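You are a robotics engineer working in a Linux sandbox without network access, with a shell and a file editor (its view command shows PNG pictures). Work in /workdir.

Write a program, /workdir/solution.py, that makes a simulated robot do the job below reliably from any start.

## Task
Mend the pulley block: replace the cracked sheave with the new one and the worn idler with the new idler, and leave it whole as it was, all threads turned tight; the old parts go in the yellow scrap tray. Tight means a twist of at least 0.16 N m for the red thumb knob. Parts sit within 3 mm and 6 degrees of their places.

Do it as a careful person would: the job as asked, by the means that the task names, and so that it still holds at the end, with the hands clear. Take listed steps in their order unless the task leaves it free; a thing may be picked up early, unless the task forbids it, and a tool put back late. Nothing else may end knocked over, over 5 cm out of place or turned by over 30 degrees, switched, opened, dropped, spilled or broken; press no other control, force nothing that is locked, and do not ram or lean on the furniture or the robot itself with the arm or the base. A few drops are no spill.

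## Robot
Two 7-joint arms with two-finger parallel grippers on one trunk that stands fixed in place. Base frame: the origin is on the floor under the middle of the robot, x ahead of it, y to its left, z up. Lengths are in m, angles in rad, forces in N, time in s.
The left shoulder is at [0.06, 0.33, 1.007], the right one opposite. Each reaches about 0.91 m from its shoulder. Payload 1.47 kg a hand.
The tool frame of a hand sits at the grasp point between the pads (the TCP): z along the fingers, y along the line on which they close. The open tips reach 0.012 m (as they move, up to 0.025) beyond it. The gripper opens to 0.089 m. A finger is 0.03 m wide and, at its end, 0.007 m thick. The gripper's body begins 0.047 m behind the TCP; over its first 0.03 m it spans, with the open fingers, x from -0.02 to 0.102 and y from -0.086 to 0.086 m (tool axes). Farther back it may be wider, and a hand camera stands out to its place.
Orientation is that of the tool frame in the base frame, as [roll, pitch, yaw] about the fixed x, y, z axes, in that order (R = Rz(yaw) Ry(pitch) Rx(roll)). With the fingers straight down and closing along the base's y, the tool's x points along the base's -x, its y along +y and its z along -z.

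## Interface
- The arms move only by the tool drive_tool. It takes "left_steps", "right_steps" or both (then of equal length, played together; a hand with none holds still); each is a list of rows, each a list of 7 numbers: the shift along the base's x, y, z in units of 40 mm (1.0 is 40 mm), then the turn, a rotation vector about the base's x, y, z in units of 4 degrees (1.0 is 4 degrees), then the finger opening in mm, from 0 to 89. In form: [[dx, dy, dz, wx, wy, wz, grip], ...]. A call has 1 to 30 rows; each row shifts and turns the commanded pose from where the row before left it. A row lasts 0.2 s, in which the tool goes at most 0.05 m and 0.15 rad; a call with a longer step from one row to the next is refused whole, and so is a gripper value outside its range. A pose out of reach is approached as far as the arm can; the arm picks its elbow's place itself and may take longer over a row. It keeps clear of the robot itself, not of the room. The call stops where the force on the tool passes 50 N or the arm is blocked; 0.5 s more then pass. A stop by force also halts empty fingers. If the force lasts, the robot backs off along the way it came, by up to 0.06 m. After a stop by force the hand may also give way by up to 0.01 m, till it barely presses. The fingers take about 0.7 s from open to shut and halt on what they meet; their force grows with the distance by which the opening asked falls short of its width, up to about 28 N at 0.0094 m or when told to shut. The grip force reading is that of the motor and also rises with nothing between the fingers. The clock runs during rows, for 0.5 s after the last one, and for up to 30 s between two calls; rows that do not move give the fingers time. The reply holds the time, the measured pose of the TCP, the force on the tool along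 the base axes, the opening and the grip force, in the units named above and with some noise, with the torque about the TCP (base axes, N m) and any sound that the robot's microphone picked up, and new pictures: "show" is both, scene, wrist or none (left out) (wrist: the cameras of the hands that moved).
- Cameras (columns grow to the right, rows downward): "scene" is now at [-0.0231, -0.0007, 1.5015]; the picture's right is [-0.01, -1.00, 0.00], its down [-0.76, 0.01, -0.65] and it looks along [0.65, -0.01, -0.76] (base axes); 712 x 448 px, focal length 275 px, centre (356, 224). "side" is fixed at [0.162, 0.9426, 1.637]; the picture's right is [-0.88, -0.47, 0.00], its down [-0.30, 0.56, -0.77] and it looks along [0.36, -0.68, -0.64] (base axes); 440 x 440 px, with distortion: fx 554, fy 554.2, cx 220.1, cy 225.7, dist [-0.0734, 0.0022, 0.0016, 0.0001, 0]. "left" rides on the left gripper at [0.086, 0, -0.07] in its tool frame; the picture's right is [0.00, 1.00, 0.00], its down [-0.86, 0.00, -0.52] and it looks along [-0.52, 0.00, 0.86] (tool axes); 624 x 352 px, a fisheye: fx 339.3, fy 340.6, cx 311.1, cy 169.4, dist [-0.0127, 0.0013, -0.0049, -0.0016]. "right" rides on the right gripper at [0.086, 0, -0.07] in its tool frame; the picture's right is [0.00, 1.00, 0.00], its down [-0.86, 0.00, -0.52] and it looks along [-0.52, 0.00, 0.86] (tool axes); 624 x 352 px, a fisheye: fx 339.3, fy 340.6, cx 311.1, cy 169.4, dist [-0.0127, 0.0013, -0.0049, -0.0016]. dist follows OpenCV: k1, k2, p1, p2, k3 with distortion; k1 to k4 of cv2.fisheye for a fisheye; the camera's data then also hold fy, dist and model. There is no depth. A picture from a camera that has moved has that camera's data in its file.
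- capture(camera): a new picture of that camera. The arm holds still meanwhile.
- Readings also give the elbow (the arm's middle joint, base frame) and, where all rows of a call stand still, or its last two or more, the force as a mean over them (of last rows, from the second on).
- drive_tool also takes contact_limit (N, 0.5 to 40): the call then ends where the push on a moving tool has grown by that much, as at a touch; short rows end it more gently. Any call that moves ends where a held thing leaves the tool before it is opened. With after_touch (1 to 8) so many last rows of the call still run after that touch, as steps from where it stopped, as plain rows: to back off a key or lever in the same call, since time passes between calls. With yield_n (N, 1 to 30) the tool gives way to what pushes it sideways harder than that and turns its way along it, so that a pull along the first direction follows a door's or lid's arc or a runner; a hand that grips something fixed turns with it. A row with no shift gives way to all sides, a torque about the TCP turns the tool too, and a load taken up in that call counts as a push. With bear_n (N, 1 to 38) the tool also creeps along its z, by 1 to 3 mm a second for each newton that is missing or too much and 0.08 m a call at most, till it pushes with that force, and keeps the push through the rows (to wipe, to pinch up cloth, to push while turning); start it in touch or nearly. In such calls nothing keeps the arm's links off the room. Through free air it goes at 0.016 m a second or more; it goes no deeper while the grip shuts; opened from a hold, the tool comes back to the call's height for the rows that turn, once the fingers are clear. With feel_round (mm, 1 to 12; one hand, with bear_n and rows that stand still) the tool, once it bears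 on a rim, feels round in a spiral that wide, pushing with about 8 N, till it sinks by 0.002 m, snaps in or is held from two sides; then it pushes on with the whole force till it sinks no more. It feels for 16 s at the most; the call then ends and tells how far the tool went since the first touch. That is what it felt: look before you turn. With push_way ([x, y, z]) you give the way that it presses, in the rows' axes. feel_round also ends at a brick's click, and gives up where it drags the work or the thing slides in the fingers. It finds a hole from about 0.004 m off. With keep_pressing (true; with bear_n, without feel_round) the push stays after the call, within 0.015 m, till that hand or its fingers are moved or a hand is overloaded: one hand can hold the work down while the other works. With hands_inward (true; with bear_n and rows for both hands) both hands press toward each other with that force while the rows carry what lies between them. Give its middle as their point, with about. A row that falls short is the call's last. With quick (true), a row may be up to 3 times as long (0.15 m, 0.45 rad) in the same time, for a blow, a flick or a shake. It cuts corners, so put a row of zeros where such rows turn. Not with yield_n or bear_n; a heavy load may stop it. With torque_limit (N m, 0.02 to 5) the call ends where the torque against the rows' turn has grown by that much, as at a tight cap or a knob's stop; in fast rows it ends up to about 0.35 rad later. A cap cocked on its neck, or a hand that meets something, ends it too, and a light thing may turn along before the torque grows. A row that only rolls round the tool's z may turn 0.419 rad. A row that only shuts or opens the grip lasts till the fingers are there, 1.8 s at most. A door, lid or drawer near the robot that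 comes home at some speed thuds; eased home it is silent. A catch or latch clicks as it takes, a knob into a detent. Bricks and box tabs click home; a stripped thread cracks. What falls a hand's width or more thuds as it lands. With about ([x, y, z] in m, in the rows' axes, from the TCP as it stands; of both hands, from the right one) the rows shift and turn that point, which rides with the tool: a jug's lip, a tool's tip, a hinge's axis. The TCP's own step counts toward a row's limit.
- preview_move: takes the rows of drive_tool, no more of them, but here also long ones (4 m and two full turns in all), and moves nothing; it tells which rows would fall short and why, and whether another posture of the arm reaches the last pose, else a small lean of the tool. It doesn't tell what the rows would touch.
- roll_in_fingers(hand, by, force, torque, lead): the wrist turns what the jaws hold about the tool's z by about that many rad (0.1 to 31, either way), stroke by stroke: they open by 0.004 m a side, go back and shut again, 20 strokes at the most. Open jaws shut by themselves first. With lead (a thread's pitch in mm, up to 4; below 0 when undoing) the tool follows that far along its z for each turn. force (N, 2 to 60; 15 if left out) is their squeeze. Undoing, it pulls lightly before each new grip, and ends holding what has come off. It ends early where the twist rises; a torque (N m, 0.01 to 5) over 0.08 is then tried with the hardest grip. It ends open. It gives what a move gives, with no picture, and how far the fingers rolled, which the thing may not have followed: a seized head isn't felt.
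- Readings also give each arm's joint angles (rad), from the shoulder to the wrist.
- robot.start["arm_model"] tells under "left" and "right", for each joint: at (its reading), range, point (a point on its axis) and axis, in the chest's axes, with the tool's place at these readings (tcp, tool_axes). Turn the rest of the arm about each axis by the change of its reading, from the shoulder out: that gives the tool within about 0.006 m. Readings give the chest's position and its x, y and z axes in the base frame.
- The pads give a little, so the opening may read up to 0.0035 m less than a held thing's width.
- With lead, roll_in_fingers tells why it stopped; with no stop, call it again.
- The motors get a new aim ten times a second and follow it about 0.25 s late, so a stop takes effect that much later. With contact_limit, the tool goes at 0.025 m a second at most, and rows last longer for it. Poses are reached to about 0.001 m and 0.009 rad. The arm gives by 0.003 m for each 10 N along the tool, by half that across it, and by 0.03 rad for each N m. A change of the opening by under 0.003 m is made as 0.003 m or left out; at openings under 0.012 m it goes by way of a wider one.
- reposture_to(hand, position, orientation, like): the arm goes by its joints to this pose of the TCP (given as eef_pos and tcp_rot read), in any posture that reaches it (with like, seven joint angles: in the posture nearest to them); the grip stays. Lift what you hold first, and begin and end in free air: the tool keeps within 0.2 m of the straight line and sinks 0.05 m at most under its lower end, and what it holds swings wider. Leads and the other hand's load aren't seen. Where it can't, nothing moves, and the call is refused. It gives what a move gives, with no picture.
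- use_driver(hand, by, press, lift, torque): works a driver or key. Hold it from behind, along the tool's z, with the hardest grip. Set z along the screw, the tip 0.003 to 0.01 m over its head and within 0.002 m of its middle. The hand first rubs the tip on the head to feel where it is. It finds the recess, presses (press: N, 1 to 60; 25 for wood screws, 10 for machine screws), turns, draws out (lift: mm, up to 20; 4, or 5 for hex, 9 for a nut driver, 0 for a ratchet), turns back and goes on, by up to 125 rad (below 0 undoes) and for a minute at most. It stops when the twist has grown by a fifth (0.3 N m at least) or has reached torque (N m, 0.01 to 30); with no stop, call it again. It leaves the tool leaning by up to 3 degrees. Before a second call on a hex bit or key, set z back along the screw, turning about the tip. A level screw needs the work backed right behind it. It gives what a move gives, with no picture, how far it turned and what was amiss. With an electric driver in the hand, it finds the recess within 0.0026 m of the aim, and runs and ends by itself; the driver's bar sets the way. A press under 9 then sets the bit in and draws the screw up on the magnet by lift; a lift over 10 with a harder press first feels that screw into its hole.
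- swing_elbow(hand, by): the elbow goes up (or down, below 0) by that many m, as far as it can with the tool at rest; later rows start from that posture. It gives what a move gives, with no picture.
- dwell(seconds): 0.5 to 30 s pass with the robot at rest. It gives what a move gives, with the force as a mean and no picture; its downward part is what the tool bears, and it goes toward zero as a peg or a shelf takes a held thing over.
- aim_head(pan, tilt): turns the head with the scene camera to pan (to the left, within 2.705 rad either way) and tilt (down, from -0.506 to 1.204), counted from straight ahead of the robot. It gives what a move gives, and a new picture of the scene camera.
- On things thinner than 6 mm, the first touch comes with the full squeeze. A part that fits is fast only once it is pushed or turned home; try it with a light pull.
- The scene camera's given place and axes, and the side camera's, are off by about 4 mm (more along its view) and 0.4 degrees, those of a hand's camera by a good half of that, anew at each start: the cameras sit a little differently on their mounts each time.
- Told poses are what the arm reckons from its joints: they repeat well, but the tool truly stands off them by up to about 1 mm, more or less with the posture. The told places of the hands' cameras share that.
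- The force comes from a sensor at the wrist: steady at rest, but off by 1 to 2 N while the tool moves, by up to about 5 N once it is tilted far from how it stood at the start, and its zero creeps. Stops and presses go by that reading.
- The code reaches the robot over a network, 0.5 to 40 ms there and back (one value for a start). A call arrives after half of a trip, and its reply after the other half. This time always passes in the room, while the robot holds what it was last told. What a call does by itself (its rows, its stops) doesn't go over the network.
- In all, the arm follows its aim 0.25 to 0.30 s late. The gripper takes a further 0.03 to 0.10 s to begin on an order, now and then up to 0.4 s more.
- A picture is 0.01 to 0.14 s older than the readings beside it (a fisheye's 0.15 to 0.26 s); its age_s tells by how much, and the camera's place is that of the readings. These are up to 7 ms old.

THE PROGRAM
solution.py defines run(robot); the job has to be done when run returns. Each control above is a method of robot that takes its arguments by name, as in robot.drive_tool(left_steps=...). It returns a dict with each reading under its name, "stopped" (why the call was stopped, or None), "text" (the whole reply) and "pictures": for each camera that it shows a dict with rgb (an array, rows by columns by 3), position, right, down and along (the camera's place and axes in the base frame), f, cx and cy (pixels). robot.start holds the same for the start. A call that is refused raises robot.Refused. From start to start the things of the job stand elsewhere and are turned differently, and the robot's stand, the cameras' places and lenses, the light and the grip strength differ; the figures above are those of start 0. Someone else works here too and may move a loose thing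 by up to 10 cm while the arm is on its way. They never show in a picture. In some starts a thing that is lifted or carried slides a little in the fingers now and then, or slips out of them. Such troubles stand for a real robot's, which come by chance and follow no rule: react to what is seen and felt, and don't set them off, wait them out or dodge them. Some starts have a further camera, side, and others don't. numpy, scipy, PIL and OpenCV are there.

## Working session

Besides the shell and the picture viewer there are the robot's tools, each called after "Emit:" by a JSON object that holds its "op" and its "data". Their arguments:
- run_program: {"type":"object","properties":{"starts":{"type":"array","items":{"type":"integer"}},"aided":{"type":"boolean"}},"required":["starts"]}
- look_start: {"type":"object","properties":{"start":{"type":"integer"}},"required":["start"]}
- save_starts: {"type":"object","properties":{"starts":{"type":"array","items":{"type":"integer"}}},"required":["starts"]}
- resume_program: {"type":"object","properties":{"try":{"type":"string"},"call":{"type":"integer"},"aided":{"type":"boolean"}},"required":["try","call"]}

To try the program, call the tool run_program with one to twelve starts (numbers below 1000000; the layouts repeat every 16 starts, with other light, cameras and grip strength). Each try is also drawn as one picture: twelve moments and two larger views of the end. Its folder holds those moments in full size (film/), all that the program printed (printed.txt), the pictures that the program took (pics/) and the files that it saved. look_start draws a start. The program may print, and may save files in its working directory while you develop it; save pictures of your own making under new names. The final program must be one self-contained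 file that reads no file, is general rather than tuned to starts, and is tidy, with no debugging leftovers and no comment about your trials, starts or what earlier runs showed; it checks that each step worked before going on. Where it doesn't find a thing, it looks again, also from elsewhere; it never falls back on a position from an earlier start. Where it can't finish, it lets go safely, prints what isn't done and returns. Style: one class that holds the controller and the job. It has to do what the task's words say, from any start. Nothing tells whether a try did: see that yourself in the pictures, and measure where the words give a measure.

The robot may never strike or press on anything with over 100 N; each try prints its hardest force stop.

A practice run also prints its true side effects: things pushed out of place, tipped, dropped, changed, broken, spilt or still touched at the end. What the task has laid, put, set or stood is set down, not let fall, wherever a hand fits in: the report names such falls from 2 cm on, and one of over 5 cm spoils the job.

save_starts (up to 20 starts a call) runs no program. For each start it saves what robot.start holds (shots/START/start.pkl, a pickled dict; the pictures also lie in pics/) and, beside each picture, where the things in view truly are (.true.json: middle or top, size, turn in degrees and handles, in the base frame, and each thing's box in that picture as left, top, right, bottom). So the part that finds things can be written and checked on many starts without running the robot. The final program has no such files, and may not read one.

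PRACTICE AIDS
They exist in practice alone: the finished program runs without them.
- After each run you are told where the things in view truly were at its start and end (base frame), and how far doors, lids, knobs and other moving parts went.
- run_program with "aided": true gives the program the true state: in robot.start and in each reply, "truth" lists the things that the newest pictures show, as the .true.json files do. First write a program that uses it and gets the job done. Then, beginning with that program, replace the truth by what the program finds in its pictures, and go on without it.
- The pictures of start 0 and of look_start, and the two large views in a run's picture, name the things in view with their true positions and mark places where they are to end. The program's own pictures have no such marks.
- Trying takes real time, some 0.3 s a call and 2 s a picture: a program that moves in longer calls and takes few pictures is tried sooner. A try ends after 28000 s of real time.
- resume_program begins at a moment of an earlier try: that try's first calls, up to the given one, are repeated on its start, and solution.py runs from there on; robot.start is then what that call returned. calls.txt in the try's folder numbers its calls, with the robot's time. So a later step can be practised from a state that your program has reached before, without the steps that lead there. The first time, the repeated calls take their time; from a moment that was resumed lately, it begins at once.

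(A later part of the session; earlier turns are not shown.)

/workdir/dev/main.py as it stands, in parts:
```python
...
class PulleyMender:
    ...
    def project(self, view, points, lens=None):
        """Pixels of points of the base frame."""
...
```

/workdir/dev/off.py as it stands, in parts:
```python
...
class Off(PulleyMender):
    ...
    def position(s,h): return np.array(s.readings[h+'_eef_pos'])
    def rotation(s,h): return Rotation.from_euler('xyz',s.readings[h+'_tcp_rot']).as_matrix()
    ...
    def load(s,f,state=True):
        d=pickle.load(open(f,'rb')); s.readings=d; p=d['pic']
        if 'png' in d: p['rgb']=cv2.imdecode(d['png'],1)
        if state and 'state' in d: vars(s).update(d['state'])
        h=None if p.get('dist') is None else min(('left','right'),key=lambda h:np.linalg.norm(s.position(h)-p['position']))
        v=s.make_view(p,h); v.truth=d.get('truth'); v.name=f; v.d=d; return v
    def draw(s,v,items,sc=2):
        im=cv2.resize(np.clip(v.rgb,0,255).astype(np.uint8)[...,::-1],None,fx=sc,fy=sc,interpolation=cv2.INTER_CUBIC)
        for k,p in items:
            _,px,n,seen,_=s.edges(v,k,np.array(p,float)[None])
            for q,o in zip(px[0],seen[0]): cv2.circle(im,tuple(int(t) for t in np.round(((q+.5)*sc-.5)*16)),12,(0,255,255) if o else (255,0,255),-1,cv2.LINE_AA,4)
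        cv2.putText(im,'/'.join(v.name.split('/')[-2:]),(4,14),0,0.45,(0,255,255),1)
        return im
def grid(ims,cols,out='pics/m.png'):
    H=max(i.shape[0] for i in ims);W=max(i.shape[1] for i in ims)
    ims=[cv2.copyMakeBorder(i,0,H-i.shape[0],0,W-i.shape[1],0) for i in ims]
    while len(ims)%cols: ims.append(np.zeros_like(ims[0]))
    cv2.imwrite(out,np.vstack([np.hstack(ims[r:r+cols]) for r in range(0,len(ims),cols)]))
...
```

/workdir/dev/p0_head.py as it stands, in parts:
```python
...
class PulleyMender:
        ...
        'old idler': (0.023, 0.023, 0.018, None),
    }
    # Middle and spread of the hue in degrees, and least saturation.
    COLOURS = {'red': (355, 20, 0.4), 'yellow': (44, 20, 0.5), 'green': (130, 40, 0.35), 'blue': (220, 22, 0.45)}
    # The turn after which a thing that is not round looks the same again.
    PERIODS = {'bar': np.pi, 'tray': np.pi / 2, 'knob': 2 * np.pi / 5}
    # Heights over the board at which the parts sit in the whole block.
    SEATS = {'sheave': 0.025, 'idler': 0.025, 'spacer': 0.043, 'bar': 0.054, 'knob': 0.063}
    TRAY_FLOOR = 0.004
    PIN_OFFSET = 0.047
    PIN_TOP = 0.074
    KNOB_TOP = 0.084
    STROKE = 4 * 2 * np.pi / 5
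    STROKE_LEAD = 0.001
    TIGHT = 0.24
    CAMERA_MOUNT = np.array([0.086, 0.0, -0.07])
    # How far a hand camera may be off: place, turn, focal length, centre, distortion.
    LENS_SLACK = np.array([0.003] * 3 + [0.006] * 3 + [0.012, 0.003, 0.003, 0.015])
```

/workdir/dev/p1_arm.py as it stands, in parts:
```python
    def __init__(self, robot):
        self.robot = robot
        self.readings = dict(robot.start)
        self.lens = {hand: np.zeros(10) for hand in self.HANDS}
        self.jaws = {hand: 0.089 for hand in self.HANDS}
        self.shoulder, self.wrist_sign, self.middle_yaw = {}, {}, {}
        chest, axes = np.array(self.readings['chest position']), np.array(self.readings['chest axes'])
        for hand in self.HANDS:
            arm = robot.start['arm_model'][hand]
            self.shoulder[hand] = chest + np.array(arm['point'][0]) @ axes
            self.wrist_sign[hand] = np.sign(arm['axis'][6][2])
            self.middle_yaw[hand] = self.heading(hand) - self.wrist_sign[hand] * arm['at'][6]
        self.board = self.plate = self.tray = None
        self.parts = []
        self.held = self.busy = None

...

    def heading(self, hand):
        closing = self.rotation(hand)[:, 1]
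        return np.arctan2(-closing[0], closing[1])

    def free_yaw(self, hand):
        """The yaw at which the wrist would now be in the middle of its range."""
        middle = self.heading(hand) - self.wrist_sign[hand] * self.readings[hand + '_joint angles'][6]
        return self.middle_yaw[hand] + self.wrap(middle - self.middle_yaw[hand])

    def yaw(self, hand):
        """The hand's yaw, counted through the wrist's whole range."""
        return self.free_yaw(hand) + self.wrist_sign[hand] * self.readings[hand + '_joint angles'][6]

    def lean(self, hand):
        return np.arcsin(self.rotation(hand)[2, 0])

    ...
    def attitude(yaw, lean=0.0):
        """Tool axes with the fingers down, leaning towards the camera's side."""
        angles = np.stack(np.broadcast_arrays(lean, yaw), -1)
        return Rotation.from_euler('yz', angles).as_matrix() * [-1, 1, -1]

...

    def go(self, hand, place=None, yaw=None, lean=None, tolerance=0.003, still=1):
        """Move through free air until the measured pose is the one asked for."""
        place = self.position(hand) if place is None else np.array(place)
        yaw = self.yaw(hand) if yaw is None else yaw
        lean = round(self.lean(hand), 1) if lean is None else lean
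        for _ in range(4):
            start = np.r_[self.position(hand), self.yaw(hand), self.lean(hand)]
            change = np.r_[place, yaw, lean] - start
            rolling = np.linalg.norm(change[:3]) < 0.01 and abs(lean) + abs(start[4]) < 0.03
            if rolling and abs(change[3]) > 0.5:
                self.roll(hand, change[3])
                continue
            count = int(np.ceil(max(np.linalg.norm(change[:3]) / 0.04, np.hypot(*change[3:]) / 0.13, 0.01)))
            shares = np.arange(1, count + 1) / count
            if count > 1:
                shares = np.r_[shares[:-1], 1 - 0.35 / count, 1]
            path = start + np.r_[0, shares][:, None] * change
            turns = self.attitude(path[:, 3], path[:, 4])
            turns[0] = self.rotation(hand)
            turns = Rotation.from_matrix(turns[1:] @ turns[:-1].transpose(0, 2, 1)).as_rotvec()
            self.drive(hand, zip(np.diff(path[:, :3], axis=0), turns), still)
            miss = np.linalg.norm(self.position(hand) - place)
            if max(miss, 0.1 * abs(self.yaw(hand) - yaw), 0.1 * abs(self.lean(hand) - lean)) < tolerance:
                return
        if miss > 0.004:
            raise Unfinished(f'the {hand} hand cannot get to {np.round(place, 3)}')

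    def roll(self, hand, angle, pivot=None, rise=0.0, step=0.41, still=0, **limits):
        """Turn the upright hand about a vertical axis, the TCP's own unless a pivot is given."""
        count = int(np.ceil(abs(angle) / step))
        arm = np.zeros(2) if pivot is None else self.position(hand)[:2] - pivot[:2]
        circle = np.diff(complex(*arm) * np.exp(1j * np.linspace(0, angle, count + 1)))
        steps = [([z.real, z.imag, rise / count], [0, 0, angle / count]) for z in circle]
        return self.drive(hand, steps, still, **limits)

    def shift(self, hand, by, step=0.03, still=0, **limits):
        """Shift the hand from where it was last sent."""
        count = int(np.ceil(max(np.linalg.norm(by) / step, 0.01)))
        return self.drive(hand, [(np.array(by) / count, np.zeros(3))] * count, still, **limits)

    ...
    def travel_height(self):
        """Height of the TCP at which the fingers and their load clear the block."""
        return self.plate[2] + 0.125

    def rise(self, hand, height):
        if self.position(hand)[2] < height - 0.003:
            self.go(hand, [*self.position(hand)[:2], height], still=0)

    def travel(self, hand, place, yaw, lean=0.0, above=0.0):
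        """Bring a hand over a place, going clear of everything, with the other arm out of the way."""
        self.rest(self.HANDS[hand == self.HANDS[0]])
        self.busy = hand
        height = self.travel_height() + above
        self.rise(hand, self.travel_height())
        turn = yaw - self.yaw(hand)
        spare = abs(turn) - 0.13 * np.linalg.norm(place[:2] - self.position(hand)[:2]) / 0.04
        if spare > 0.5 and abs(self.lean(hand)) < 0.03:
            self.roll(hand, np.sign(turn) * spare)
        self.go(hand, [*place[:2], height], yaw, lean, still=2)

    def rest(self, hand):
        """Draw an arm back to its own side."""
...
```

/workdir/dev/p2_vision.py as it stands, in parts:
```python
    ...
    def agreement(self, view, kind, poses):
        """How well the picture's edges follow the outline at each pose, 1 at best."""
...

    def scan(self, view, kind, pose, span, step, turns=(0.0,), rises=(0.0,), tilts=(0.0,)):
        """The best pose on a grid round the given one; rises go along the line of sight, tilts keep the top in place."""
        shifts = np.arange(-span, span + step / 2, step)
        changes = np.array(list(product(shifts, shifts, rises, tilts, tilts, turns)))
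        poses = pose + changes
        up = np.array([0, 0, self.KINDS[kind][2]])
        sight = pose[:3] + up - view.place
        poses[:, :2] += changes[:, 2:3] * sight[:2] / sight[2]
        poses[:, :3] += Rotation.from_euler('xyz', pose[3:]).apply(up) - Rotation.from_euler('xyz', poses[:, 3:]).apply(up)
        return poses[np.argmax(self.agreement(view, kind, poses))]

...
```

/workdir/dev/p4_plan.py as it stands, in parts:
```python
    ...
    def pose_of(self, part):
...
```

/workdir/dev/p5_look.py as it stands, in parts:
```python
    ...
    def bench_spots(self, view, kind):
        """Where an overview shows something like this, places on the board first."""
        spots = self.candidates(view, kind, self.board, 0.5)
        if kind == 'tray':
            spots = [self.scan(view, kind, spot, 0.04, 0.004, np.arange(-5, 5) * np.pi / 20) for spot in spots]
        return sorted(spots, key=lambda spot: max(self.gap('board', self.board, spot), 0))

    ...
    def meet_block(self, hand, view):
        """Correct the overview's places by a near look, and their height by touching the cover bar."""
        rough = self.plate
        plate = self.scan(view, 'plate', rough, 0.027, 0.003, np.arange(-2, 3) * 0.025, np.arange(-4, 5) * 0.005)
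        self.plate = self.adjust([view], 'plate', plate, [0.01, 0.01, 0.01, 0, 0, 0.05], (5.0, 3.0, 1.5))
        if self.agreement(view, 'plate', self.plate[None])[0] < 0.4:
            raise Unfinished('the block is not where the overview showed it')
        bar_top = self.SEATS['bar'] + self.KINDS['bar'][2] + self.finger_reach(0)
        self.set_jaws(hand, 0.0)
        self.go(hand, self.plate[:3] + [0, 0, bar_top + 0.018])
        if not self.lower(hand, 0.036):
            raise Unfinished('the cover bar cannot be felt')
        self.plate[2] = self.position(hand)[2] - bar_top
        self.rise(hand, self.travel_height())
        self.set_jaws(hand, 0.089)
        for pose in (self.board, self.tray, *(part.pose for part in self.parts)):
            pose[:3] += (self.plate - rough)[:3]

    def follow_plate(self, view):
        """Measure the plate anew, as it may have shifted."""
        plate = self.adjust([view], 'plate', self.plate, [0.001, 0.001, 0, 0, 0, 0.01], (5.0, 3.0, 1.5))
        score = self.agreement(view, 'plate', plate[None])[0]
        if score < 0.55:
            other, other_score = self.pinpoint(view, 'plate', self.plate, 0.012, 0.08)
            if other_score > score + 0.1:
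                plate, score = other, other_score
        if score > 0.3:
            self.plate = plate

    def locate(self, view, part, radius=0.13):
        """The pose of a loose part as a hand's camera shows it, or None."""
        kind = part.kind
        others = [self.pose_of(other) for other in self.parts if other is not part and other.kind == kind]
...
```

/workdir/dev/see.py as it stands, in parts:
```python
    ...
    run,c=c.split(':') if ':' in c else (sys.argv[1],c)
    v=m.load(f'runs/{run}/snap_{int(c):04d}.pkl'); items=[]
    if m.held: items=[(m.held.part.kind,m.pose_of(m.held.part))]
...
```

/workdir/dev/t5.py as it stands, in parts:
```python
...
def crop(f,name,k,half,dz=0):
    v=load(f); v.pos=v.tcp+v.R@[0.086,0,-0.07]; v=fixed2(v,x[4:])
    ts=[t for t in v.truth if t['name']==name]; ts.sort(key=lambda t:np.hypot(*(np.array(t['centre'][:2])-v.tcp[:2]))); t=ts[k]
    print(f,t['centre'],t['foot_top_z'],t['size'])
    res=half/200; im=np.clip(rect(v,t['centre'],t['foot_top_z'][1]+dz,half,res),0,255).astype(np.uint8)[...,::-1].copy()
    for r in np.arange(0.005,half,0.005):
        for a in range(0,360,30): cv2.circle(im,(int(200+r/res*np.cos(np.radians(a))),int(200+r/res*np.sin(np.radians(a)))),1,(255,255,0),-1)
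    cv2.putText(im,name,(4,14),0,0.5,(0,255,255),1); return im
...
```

```bash
cd /workdir && grep "lift_off\|measure_held\|!! \|== " runs/011_start15/log.txt | cut -c1-170 | head -70
```

```text
== transfer knob board t52
  lift_off left knob t153
== transfer knob board t165
  lift_off right knob t274
== transfer bar board t285
  > measure_held bar at [520.  -32.7 826.8] rpy[ 0.   0.  -1.1] ERR [ 0.  -1.7  0.8] tyaw -1.0 tilt 0 moved 3.2 score 0.62 off [-3.9  0.1 26.8]
  lift_off right bar t291
== transfer spacer board t306
  > measure_held spacer at [519.9  15.4 815.8] rpy[0.  0.  0.2] ERR [-1.1 -1.6  0.8] tyaw -1.0 tilt 0 moved 0.6 score 0.37 off [-1.1  0.2 27.4]
  lift_off right spacer t313
== transfer spacer board t326
  > measure_held spacer at [520.5 -75.6 815.8] rpy[0.  0.  0.2] ERR [1.5 1.4 0.8] tyaw -1.0 tilt 0 moved 0.9 score 0.25 off [ 0.6  0.4 27.6]
  lift_off right spacer t332
== transfer old idler tray t345
  > measure_held old idler at [519.1 -78.  797.8] rpy[0.  0.  0.2] ERR [ 0.1 -1.   0.8] tyaw 1.0 tilt 0 moved 1.6 score 0.47 off [-1.6  0.1 25.1]
  lift_off right old idler t353
  !! close_in Slipped()
  !! pick Slipped()
  > measure_held old idler at [424.5 -44.9 772.8] rpy[  0.    0.  -20.1] ERR [-84.5 214.1  -3.2] tyaw 22.0 tilt 0 moved 0.6 score 0.81 off [-0.2  0.4 25.8]
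  lift_off right old idler t419
  !! scrap Slipped()
  > measure_held old idler at [ 507.8 -259.6  777.2] rpy[0. 0. 0.] ERR [-0.2 -0.6  1.2] tyaw 23.0 tilt 0 moved 0.3 score 0.52 off [-0.5  0.2 25.4]
  lift_off right old idler t437
== transfer old sheave tray t448
  > measure_held old sheave at [519.9  15.2 797.8] rpy[0.  0.  0.2] ERR [-0.1 -0.8  0.8] tyaw 0.0 tilt 0 moved 0.6 score 0.60 off [ 1.   0.1 23.8]
  lift_off right old sheave t457
  !! lift_off Slipped()
  !! pick Slipped()
  !! pick Unfinished('the old sheave cannot be gripped')
  !! transfer Unfinished('the old sheave cannot be gripped')
```

```bash
cd /workdir && ls runs/011_start15/snap* | sed 's/.*snap_//;s/.pkl//' | tr '\n' ' '; python - <<'E'
import pickle,numpy as np,glob
for c in (240,246,250,254,262):
    try: d=pickle.load(open(f'runs/011_start15/snap_{c:04d}.pkl','rb'))
    except Exception as e: continue
    print(c,d['right_eef_pos'],d['right_tcp_rot'],d['right_grip_width'],[t for t in d['truth'] if t['name']=='worn idler'])
E
sed -n '/#240 /,/#252 /p' runs/011_start15/log.txt | cut -c1-200
```

```text
0003 0005 0013 0017 0020 0024 0027 0030 0034 0037 0041 0044 0108 0116 0181 0188 0192 0196 0203 0205 0210 0214 0221 0225 0229 0236 0240 0244 0250 0256 0262 0268 0274 0276 0278 0280 0282 0284 0286 0292 0295 0297 0301 0307 0309 0311 0315 0318 0326 0330 0337 0339 0341 0344 0346 0348 0351 0353 0355 0358 0360 0362 0364 0367 0369 0371 0374 0376 0378 0381 0383 0385 0388 240 [0.5198, -0.0766, 0.8229] [3.141, -0.004, 1.051] 0.0459 [{'name': 'worn idler', 'centre': [0.519, -0.077, 0.806], 'size': [0.046, 0.046, 0.018], 'yaw': -89.0, 'tilt': 0, 'foot_top_z': [0.797, 0.815]}]
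250 [0.5082, -0.2582, 0.8977] [-3.14, 0.002, 1.225] 0.0456 [{'name': 'worn idler', 'centre': [0.508, -0.259, 0.869], 'size': [0.046, 0.046, 0.018], 'yaw': -74.0, 'tilt': 0, 'foot_top_z': [0.86, 0.878]}]
262 [0.5092, -0.2594, 0.8979] [-3.14, 0.0, 1.227] 0.0456 [{'name': 'worn idler', 'centre': [0.509, -0.26, 0.869], 'size': [0.046, 0.046, 0.018], 'yaw': -74.0, 'tilt': 0, 'foot_top_z': [0.86, 0.878]}]
    #240 look right pick
  > measure_held old idler at [519.1 -78.  797.8] rpy[0.  0.  0.2] ERR [ 0.1 -1.   0.8] tyaw 1.0 tilt 0 moved 1.6 score 0.47 off [-1.6  0.1 25.1]
  lift_off right old idler t353
    #241 t356 r n11 d[ 0.  0. 53.] w0 g0 con=6.0 -> [519.4 -76.5 875.2] F [-0.3  0.4 -0.8] Tz 0.0 W45.9 j7 -0.97 
    #242 t356 r n1 d[ 0.   0.  22.6] w-0 g0 -> [519.1 -76.5 897.7] F [ 0.  -0.1 -0.9] Tz -0.01 W45.9 j7 -0.95 
  scrap old idler t356
    #243 t359 r n8 d[ -13.9 -183.8    0.1] w10 g0 -> [ 504.8 -260.1  898.3] F [ 0.1  0.3 -0.9] Tz 0.0 W45.6 j7 -1.33 
    #244 look right scrap
  > follow_tray (True, 'tray at [ 507.6 -290.8  772.8] rpy[ 0.   0.  -0.6] ERR [-2.4 -0.8  0.8] tyaw 0.0 tilt 0')
    #245 t360 r n3 d[ 3.6  1.8 -0.5] w0 g0 -> [ 508.9 -259.   897.7] F [-0.1  0.2 -0.7] Tz 0.0 W45.6 j7 -1.34 
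    #246 t361 r n4 d[ -0.5   0.7 -65.8] w-0 g0 -> [ 508.5 -257.4  831.3] F [ 0.   0.1 -0.9] Tz 0.01 W45.6 j7 -1.45 
    #247 t363 r n4 d[  0.   0. -18.] w0 g0 con=3.0 -> [ 508.3 -257.7  813.5] F [ 0.2  0.7 -0.3] Tz -0.01 W45.6 j7 -1.49 
    #248 t364 r n9 d[  0.   0. -18.] w0 g0 con=3.0 -> [ 508.  -258.   813.4] F [ 0.   0.  -0.3] Tz 0.0 W45.6 j7 -1.49 stopped in row 2 (right hand): the force on the tool changed by as much as was ask
  > set_down False
    #249 t365 r n4 d[ 0.   0.  84.4] w0 g0 -> [ 508.2 -258.2  897.7] F [ 0.2  0.2 -1. ] Tz 0.0 W45.6 j7 -1.31 
    #250 look right scrap
  > follow_tray (True, 'tray at [ 507.  -290.8  772.8] rpy[ 0.   0.  -0.6] ERR [-3.  -0.8  0.8] tyaw 0.0 tilt 0')
    #251 t366 r n3 d[-0.5 -0.1  0.1] w-0 g0 -> [ 508.3 -258.1  898.3] F [ 0.   0.1 -1.1] Tz 0.0 W45.6 j7 -1.30 
    #252 t368 r n4 d[ -0.6  -0.2 -66.4] w0 g0 -> [ 507.  -257.9  831.8] F [-0.1  0.2 -0.7] Tz 0.0 W45.6 j7 -1.43 
```

```bash
cd /workdir && cp -r dev dev_v1 && python - <<'E'
import re
def sub(f,a,b,n=1):
    s=open(f).read(); assert a in s,(f,a); open(f,'w').write(s.replace(a,b) if n==0 else s.replace(a,b,n))
# ---- head / arm
f='dev/p0_head.py'
sub(f,"    TRAY_FLOOR = 0.004\n","    TRAY_FLOOR = 0.004\n    BOARD_THICKNESS = 0.012\n")
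f='dev/p1_arm.py'
sub(f,"""            self.middle_yaw[hand] = self.heading(hand) - self.wrist_sign[hand] * arm['at'][6]
""","""            self.middle_yaw[hand] = 3.0 * self.wrist_sign[hand]
""")
sub(f,"""    def heading(self, hand):
        closing = self.rotation(hand)[:, 1]
        return np.arctan2(-closing[0], closing[1])

    def free_yaw(self, hand):
        \"\"\"The yaw at which the wrist would now be in the middle of its range.\"\"\"
        middle = self.heading(hand) - self.wrist_sign[hand] * self.readings[hand + '_joint angles'][6]
""","""    def joints(self, hand):
        return self.readings[hand + '_joint angles']

    def free_yaw(self, hand):
        \"\"\"The yaw at which the wrist would now be in the middle of its range.\"\"\"
        closing = self.rotation(hand)[:, 1]
        middle = np.arctan2(-closing[0], closing[1]) - self.wrist_sign[hand] * self.joints(hand)[6]
""")
sub(f,"self.wrist_sign[hand] * self.readings[hand + '_joint angles'][6]","self.wrist_sign[hand] * self.joints(hand)[6]")
sub(f,"""            count = int(np.ceil(max(np.linalg.norm(change[:3]) / 0.04, np.hypot(*change[3:]) / 0.13, 0.01)))
""","""            count = int(np.ceil(max(np.linalg.norm(change[:3]) / self.pace(), np.hypot(*change[3:]) / 0.13, 0.01)))
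""")
sub(f,"""    def go(self, hand,""","""    def pace(self):
        \"\"\"The way to go in one row: less with a part in hand.\"\"\"
        return 0.024 if self.held else 0.04

    def go(self, hand,""")
sub(f,"""    def roll(self, hand, angle,""","""    def centre(self, hand, place, tolerance=0.0004):
        \"\"\"Take up what is left of the level distance to a place, without turning the hand.\"\"\"
        for _ in range(5):
            miss = place[:2] - self.position(hand)[:2]
            if np.linalg.norm(miss) < tolerance:
                return
            self.shift(hand, [*miss, 0])

    def roll(self, hand, angle,""")
sub(f,"return self.plate[2] + 0.125","return self.plate[2] + 0.128")
sub(f,"""        height = self.travel_height() + above
        self.rise(hand, self.travel_height())
        turn = yaw - self.yaw(hand)
        spare = abs(turn) - 0.13 * np.linalg.norm(place[:2] - self.position(hand)[:2]) / 0.04
        if spare > 0.5 and abs(self.lean(hand)) < 0.03:
            self.roll(hand, np.sign(turn) * spare)
        self.go(hand, [*place[:2], height], yaw, lean, still=2)
""","""        self.rise(hand, self.travel_height())
        if not self.held and self.joints(hand)[1] < 0 and np.linalg.norm((place[:3] - self.shoulder[hand])[:2]) > 0.5:
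            self.unfold(hand, yaw)
        turn = yaw - self.yaw(hand)
        spare = abs(turn) - 0.13 * np.linalg.norm(place[:2] - self.position(hand)[:2]) / self.pace()
        if spare > 0.5 and abs(self.lean(hand)) < 0.03:
            self.roll(hand, np.sign(turn) * spare)
        self.go(hand, [*place[:2], self.travel_height() + above], yaw, lean, still=2)

    def unfold(self, hand, yaw):
        \"\"\"Bring the upper arm forward: tipped back, its first joint cannot turn far enough across the bench.\"\"\"
        self.rest(hand)
        shoulder = self.shoulder[hand]
        wrist = np.clip(self.wrist_sign[hand] * (yaw - self.middle_yaw[hand]), -2.2, 2.2)
        tool = Rotation.from_matrix(self.attitude(self.middle_yaw[hand] + self.wrist_sign[hand] * wrist))
        self.readings.update(self.robot.reposture_to(
            hand=hand, position=(shoulder + [0.45, -0.23 * np.sign(shoulder[1]), 0.01]).tolist(),
            orientation=tool.as_euler('xyz').tolist(), like=[1.1, 0.3, -0.7, 1.6, 0.2, 1.3, float(wrist)]))
""")
# ---- vision: several views in scan/agreement
f='dev/p2_vision.py'
sub(f,'''    def scan(self, view, kind, pose, span, step, turns=(0.0,), rises=(0.0,), tilts=(0.0,)):
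        """The best pose on a grid round the given one; rises go along the line of sight, tilts keep the top in place."""''',
'''    def scan(self, views, kind, pose, span, step, turns=(0.0,), rises=(0.0,), tilts=(0.0,)):
        """The best pose on a grid round the given one; rises follow the first view's ray, tilts keep the top in place."""''')
sub(f,"sight = pose[:3] + up - view.place","sight = pose[:3] + up - views[0].place")
sub(f,"return poses[np.argmax(self.agreement(view, kind, poses))]","return poses[np.argmax(sum(self.agreement(view, kind, poses) for view in views))]")
for f in ('dev/p3_find.py','dev/p5_look.py'):
    sub(f,"self.scan(view, ","self.scan([view], ",0)
E
grep -n "scan(" dev/p*.py | cut -c1-150
python - <<'E'
import sys; sys.path.insert(0,'/workdir/dev')
import os; os.chdir('/workdir')
exec(open('dev/off.py').read())
m=Off()
for f in sorted(glob.glob('runs/011_start*/snap_*.pkl')):
    d=pickle.load(open(f,'rb'))
    if not d['state']['held'] or d['stack'][-1]=='pick': continue
    v=m.load(f); p=m.held.part; g=m.pose_of(p)
    dz=np.arange(-0.002,0.018,0.001); sc=m.agreement(v,p.kind,g-np.outer(dz,[0,0,1,0,0,0]))
    print(f[9:],p.kind,'s0 %.2f best %.2f at %.0f'%(sc[2],sc.max(),dz[sc.argmax()]*1e3),(sc*10).astype(int))
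E
```

```text
dev/p2_vision.py:124:    def scan(self, views, kind, pose, span, step, turns=(0.0,), rises=(0.0,), tilts=(0.0,)):
dev/p3_find.py:52:        pose = self.scan([view], kind, guess, span, 0.001, turns)
dev/p3_find.py:79:        pose = self.scan([view], 'board', plate, 0.08, 0.008, (-0.06, -0.03, 0, 0.03, 0.06), (-0.02, 0, 0.02))
dev/p5_look.py:44:            spots = [self.scan([view], kind, spot, 0.04, 0.004, np.arange(-5, 5) * np.pi / 20) for spot in spots]
dev/p5_look.py:66:        plate = self.scan([view], 'plate', rough, 0.027, 0.003, np.arange(-2, 3) * 0.025, np.arange(-4, 5) * 0.005)
dev/p5_look.py:104:            pose = self.scan([view], kind, best, 0.0045, 0.0015, rises=np.arange(-2, 4) * 0.006, tilts=np.arange(-3, 4) * 0.13)
start1/snap_0109.pkl knob s0 0.85 best 0.85 at 0 [3 7 8 7 3 1 1 0 0 0 0 0 0 0 0 0 0 0 0 0]
start1/snap_0181.pkl knob s0 0.10 best 0.62 at -2 [6 2 1 0 0 0 0 0 0 0 0 0 0 0 0 0 0 0 0 0]
start1/snap_0211.pkl bar s0 0.65 best 0.72 at -1 [6 7 6 5 3 2 2 2 2 2 2 1 1 0 0 0 0 0 0 0]
start1/snap_0229.pkl spacer s0 0.31 best 0.31 at 0 [2 2 3 2 1 1 1 1 0 0 0 1 1 2 2 2 1 1 1 1]
start15/snap_0108.pkl knob s0 0.63 best 0.67 at 1 [1 3 6 6 4 1 1 1 1 1 1 1 1 1 1 1 1 1 0 0]
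start15/snap_0181.pkl knob s0 0.79 best 0.79 at 0 [2 6 7 6 3 1 1 0 1 0 0 0 0 0 0 0 0 0 0 0]
start15/snap_0196.pkl bar s0 0.66 best 0.66 at 0 [5 6 6 5 4 4 3 3 2 2 2 2 1 1 1 1 0 0 0 0]
start15/snap_0214.pkl spacer s0 0.63 best 0.63 at 0 [1 5 6 5 3 1 1 0 0 0 0 1 1 0 0 1 2 2 2 1]
start15/snap_0229.pkl spacer s0 0.29 best 0.62 at -2 [6 1 2 3 3 1 0 0 0 0 0 0 1 1 2 2 1 1 1 1]
start15/snap_0244.pkl old idler s0 0.21 best 0.74 at 11 [1 1 2 1 1 2 1 1 1 1 2 3 6 7 7 6 4 2 1 1]
start15/snap_0250.pkl old idler s0 0.19 best 0.71 at 11 [1 2 1 0 1 2 2 1 1 1 2 3 6 7 6 7 4 2 1 1]
start15/snap_0256.pkl old idler s0 0.20 best 0.71 at 11 [1 2 2 0 1 2 2 1 1 1 2 3 6 7 7 6 4 2 1 1]
start15/snap_0262.pkl old idler s0 0.17 best 0.72 at 12 [1 1 1 1 1 2 2 1 1 1 2 3 6 6 7 6 3 2 1 1]
start15/snap_0268.pkl old idler s0 0.19 best 0.71 at 11 [1 2 1 1 1 2 1 1 1 1 2 3 6 7 7 6 4 2 1 1]
start15/snap_0274.pkl old idler s0 0.17 best 0.71 at 13 [1 2 1 1 1 1 1 1 1 1 2 3 6 7 6 7 4 2 1 1]
start15/snap_0278.pkl old idler s0 0.03 best 0.09 at 4 [0 0 0 0 0 0 0 0 0 0 0 0 0 0 0 0 0 0 0 0]
start15/snap_0282.pkl old idler s0 0.01 best 0.09 at 4 [0 0 0 0 0 0 0 0 0 0 0 0 0 0 0 0 0 0 0 0]
start15/snap_0286.pkl old idler s0 0.05 best 0.07 at 10 [0 0 0 0 0 0 0 0 0 0 0 0 0 0 0 0 0 0 0 0]
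start15/snap_0318.pkl old idler s0 0.70 best 0.75 at 1 [4 7 7 7 4 1 0 1 1 1 1 0 0 0 1 0 0 0 0 0]
start6/snap_0106.pkl knob s0 0.74 best 0.74 at 0 [1 5 7 6 2 1 1 1 1 1 1 0 1 0 0 0 0 0 0 0]
start6/snap_0108.pkl knob s0 0.75 best 0.75 at 0 [1 6 7 6 3 1 1 1 1 1 1 0 0 0 0 0 0 0 0 0]
start6/snap_0181.pkl knob s0 0.70 best 0.70 at 0 [1 4 6 5 2 1 1 1 1 0 0 0 0 1 0 0 0 0 0 0]
start6/snap_0197.pkl bar s0 0.70 best 0.78 at -1 [6 7 6 5 4 3 3 2 3 3 2 2 1 0 0 0 0 0 0 0]
start6/snap_0214.pkl spacer s0 0.22 best 0.25 at -1 [1 2 2 1 0 0 0 0 0 0 1 1 1 1 1 1 1 1 1 1]
start6/snap_0229.pkl spacer s0 0.18 best 0.37 at -2 [3 2 1 1 2 2 2 1 1 1 0 0 1 2 2 3 2 1 1 1]
start6/snap_0248.pkl old idler s0 0.61 best 0.61 at 0 [3 4 6 5 4 4 3 2 2 1 1 1 0 1 1 1 1 0 0 0]
```

```bash
cd /workdir && cat > dev/crop.py <<'E'
# crop.py cols scale run:call... : zoom on the held part with belief drawn
from off import *
import sys
m=Off(); ims=[]; sc=int(sys.argv[2])
for c in sys.argv[3:]:
    run,c=c.split(':'); v=m.load(f'runs/{run}/snap_{int(c):04d}.pkl')
    k,p=m.held.part.kind,m.pose_of(m.held.part)
    im=m.draw(v,[(k,p)],sc); u=m.project(v,p[:3]+[0,0,.005]).astype(int); r=70 if k=='spacer' else 110
    im=im[max(u[1]-r,0)*sc:(u[1]+r)*sc,(u[0]-r)*sc:(u[0]+r)*sc].copy(); cv2.putText(im,run+':'+c,(4,14),0,.5,(0,255,255),1); ims.append(im)
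grid(ims,int(sys.argv[1]))
E
python dev/crop.py 4 3 011_start1:229 011_start15:214 011_start15:229 011_start6:214 011_start6:229 011_start15:210 011_start15:225 011_start6:210
```

```text
(no output)
```

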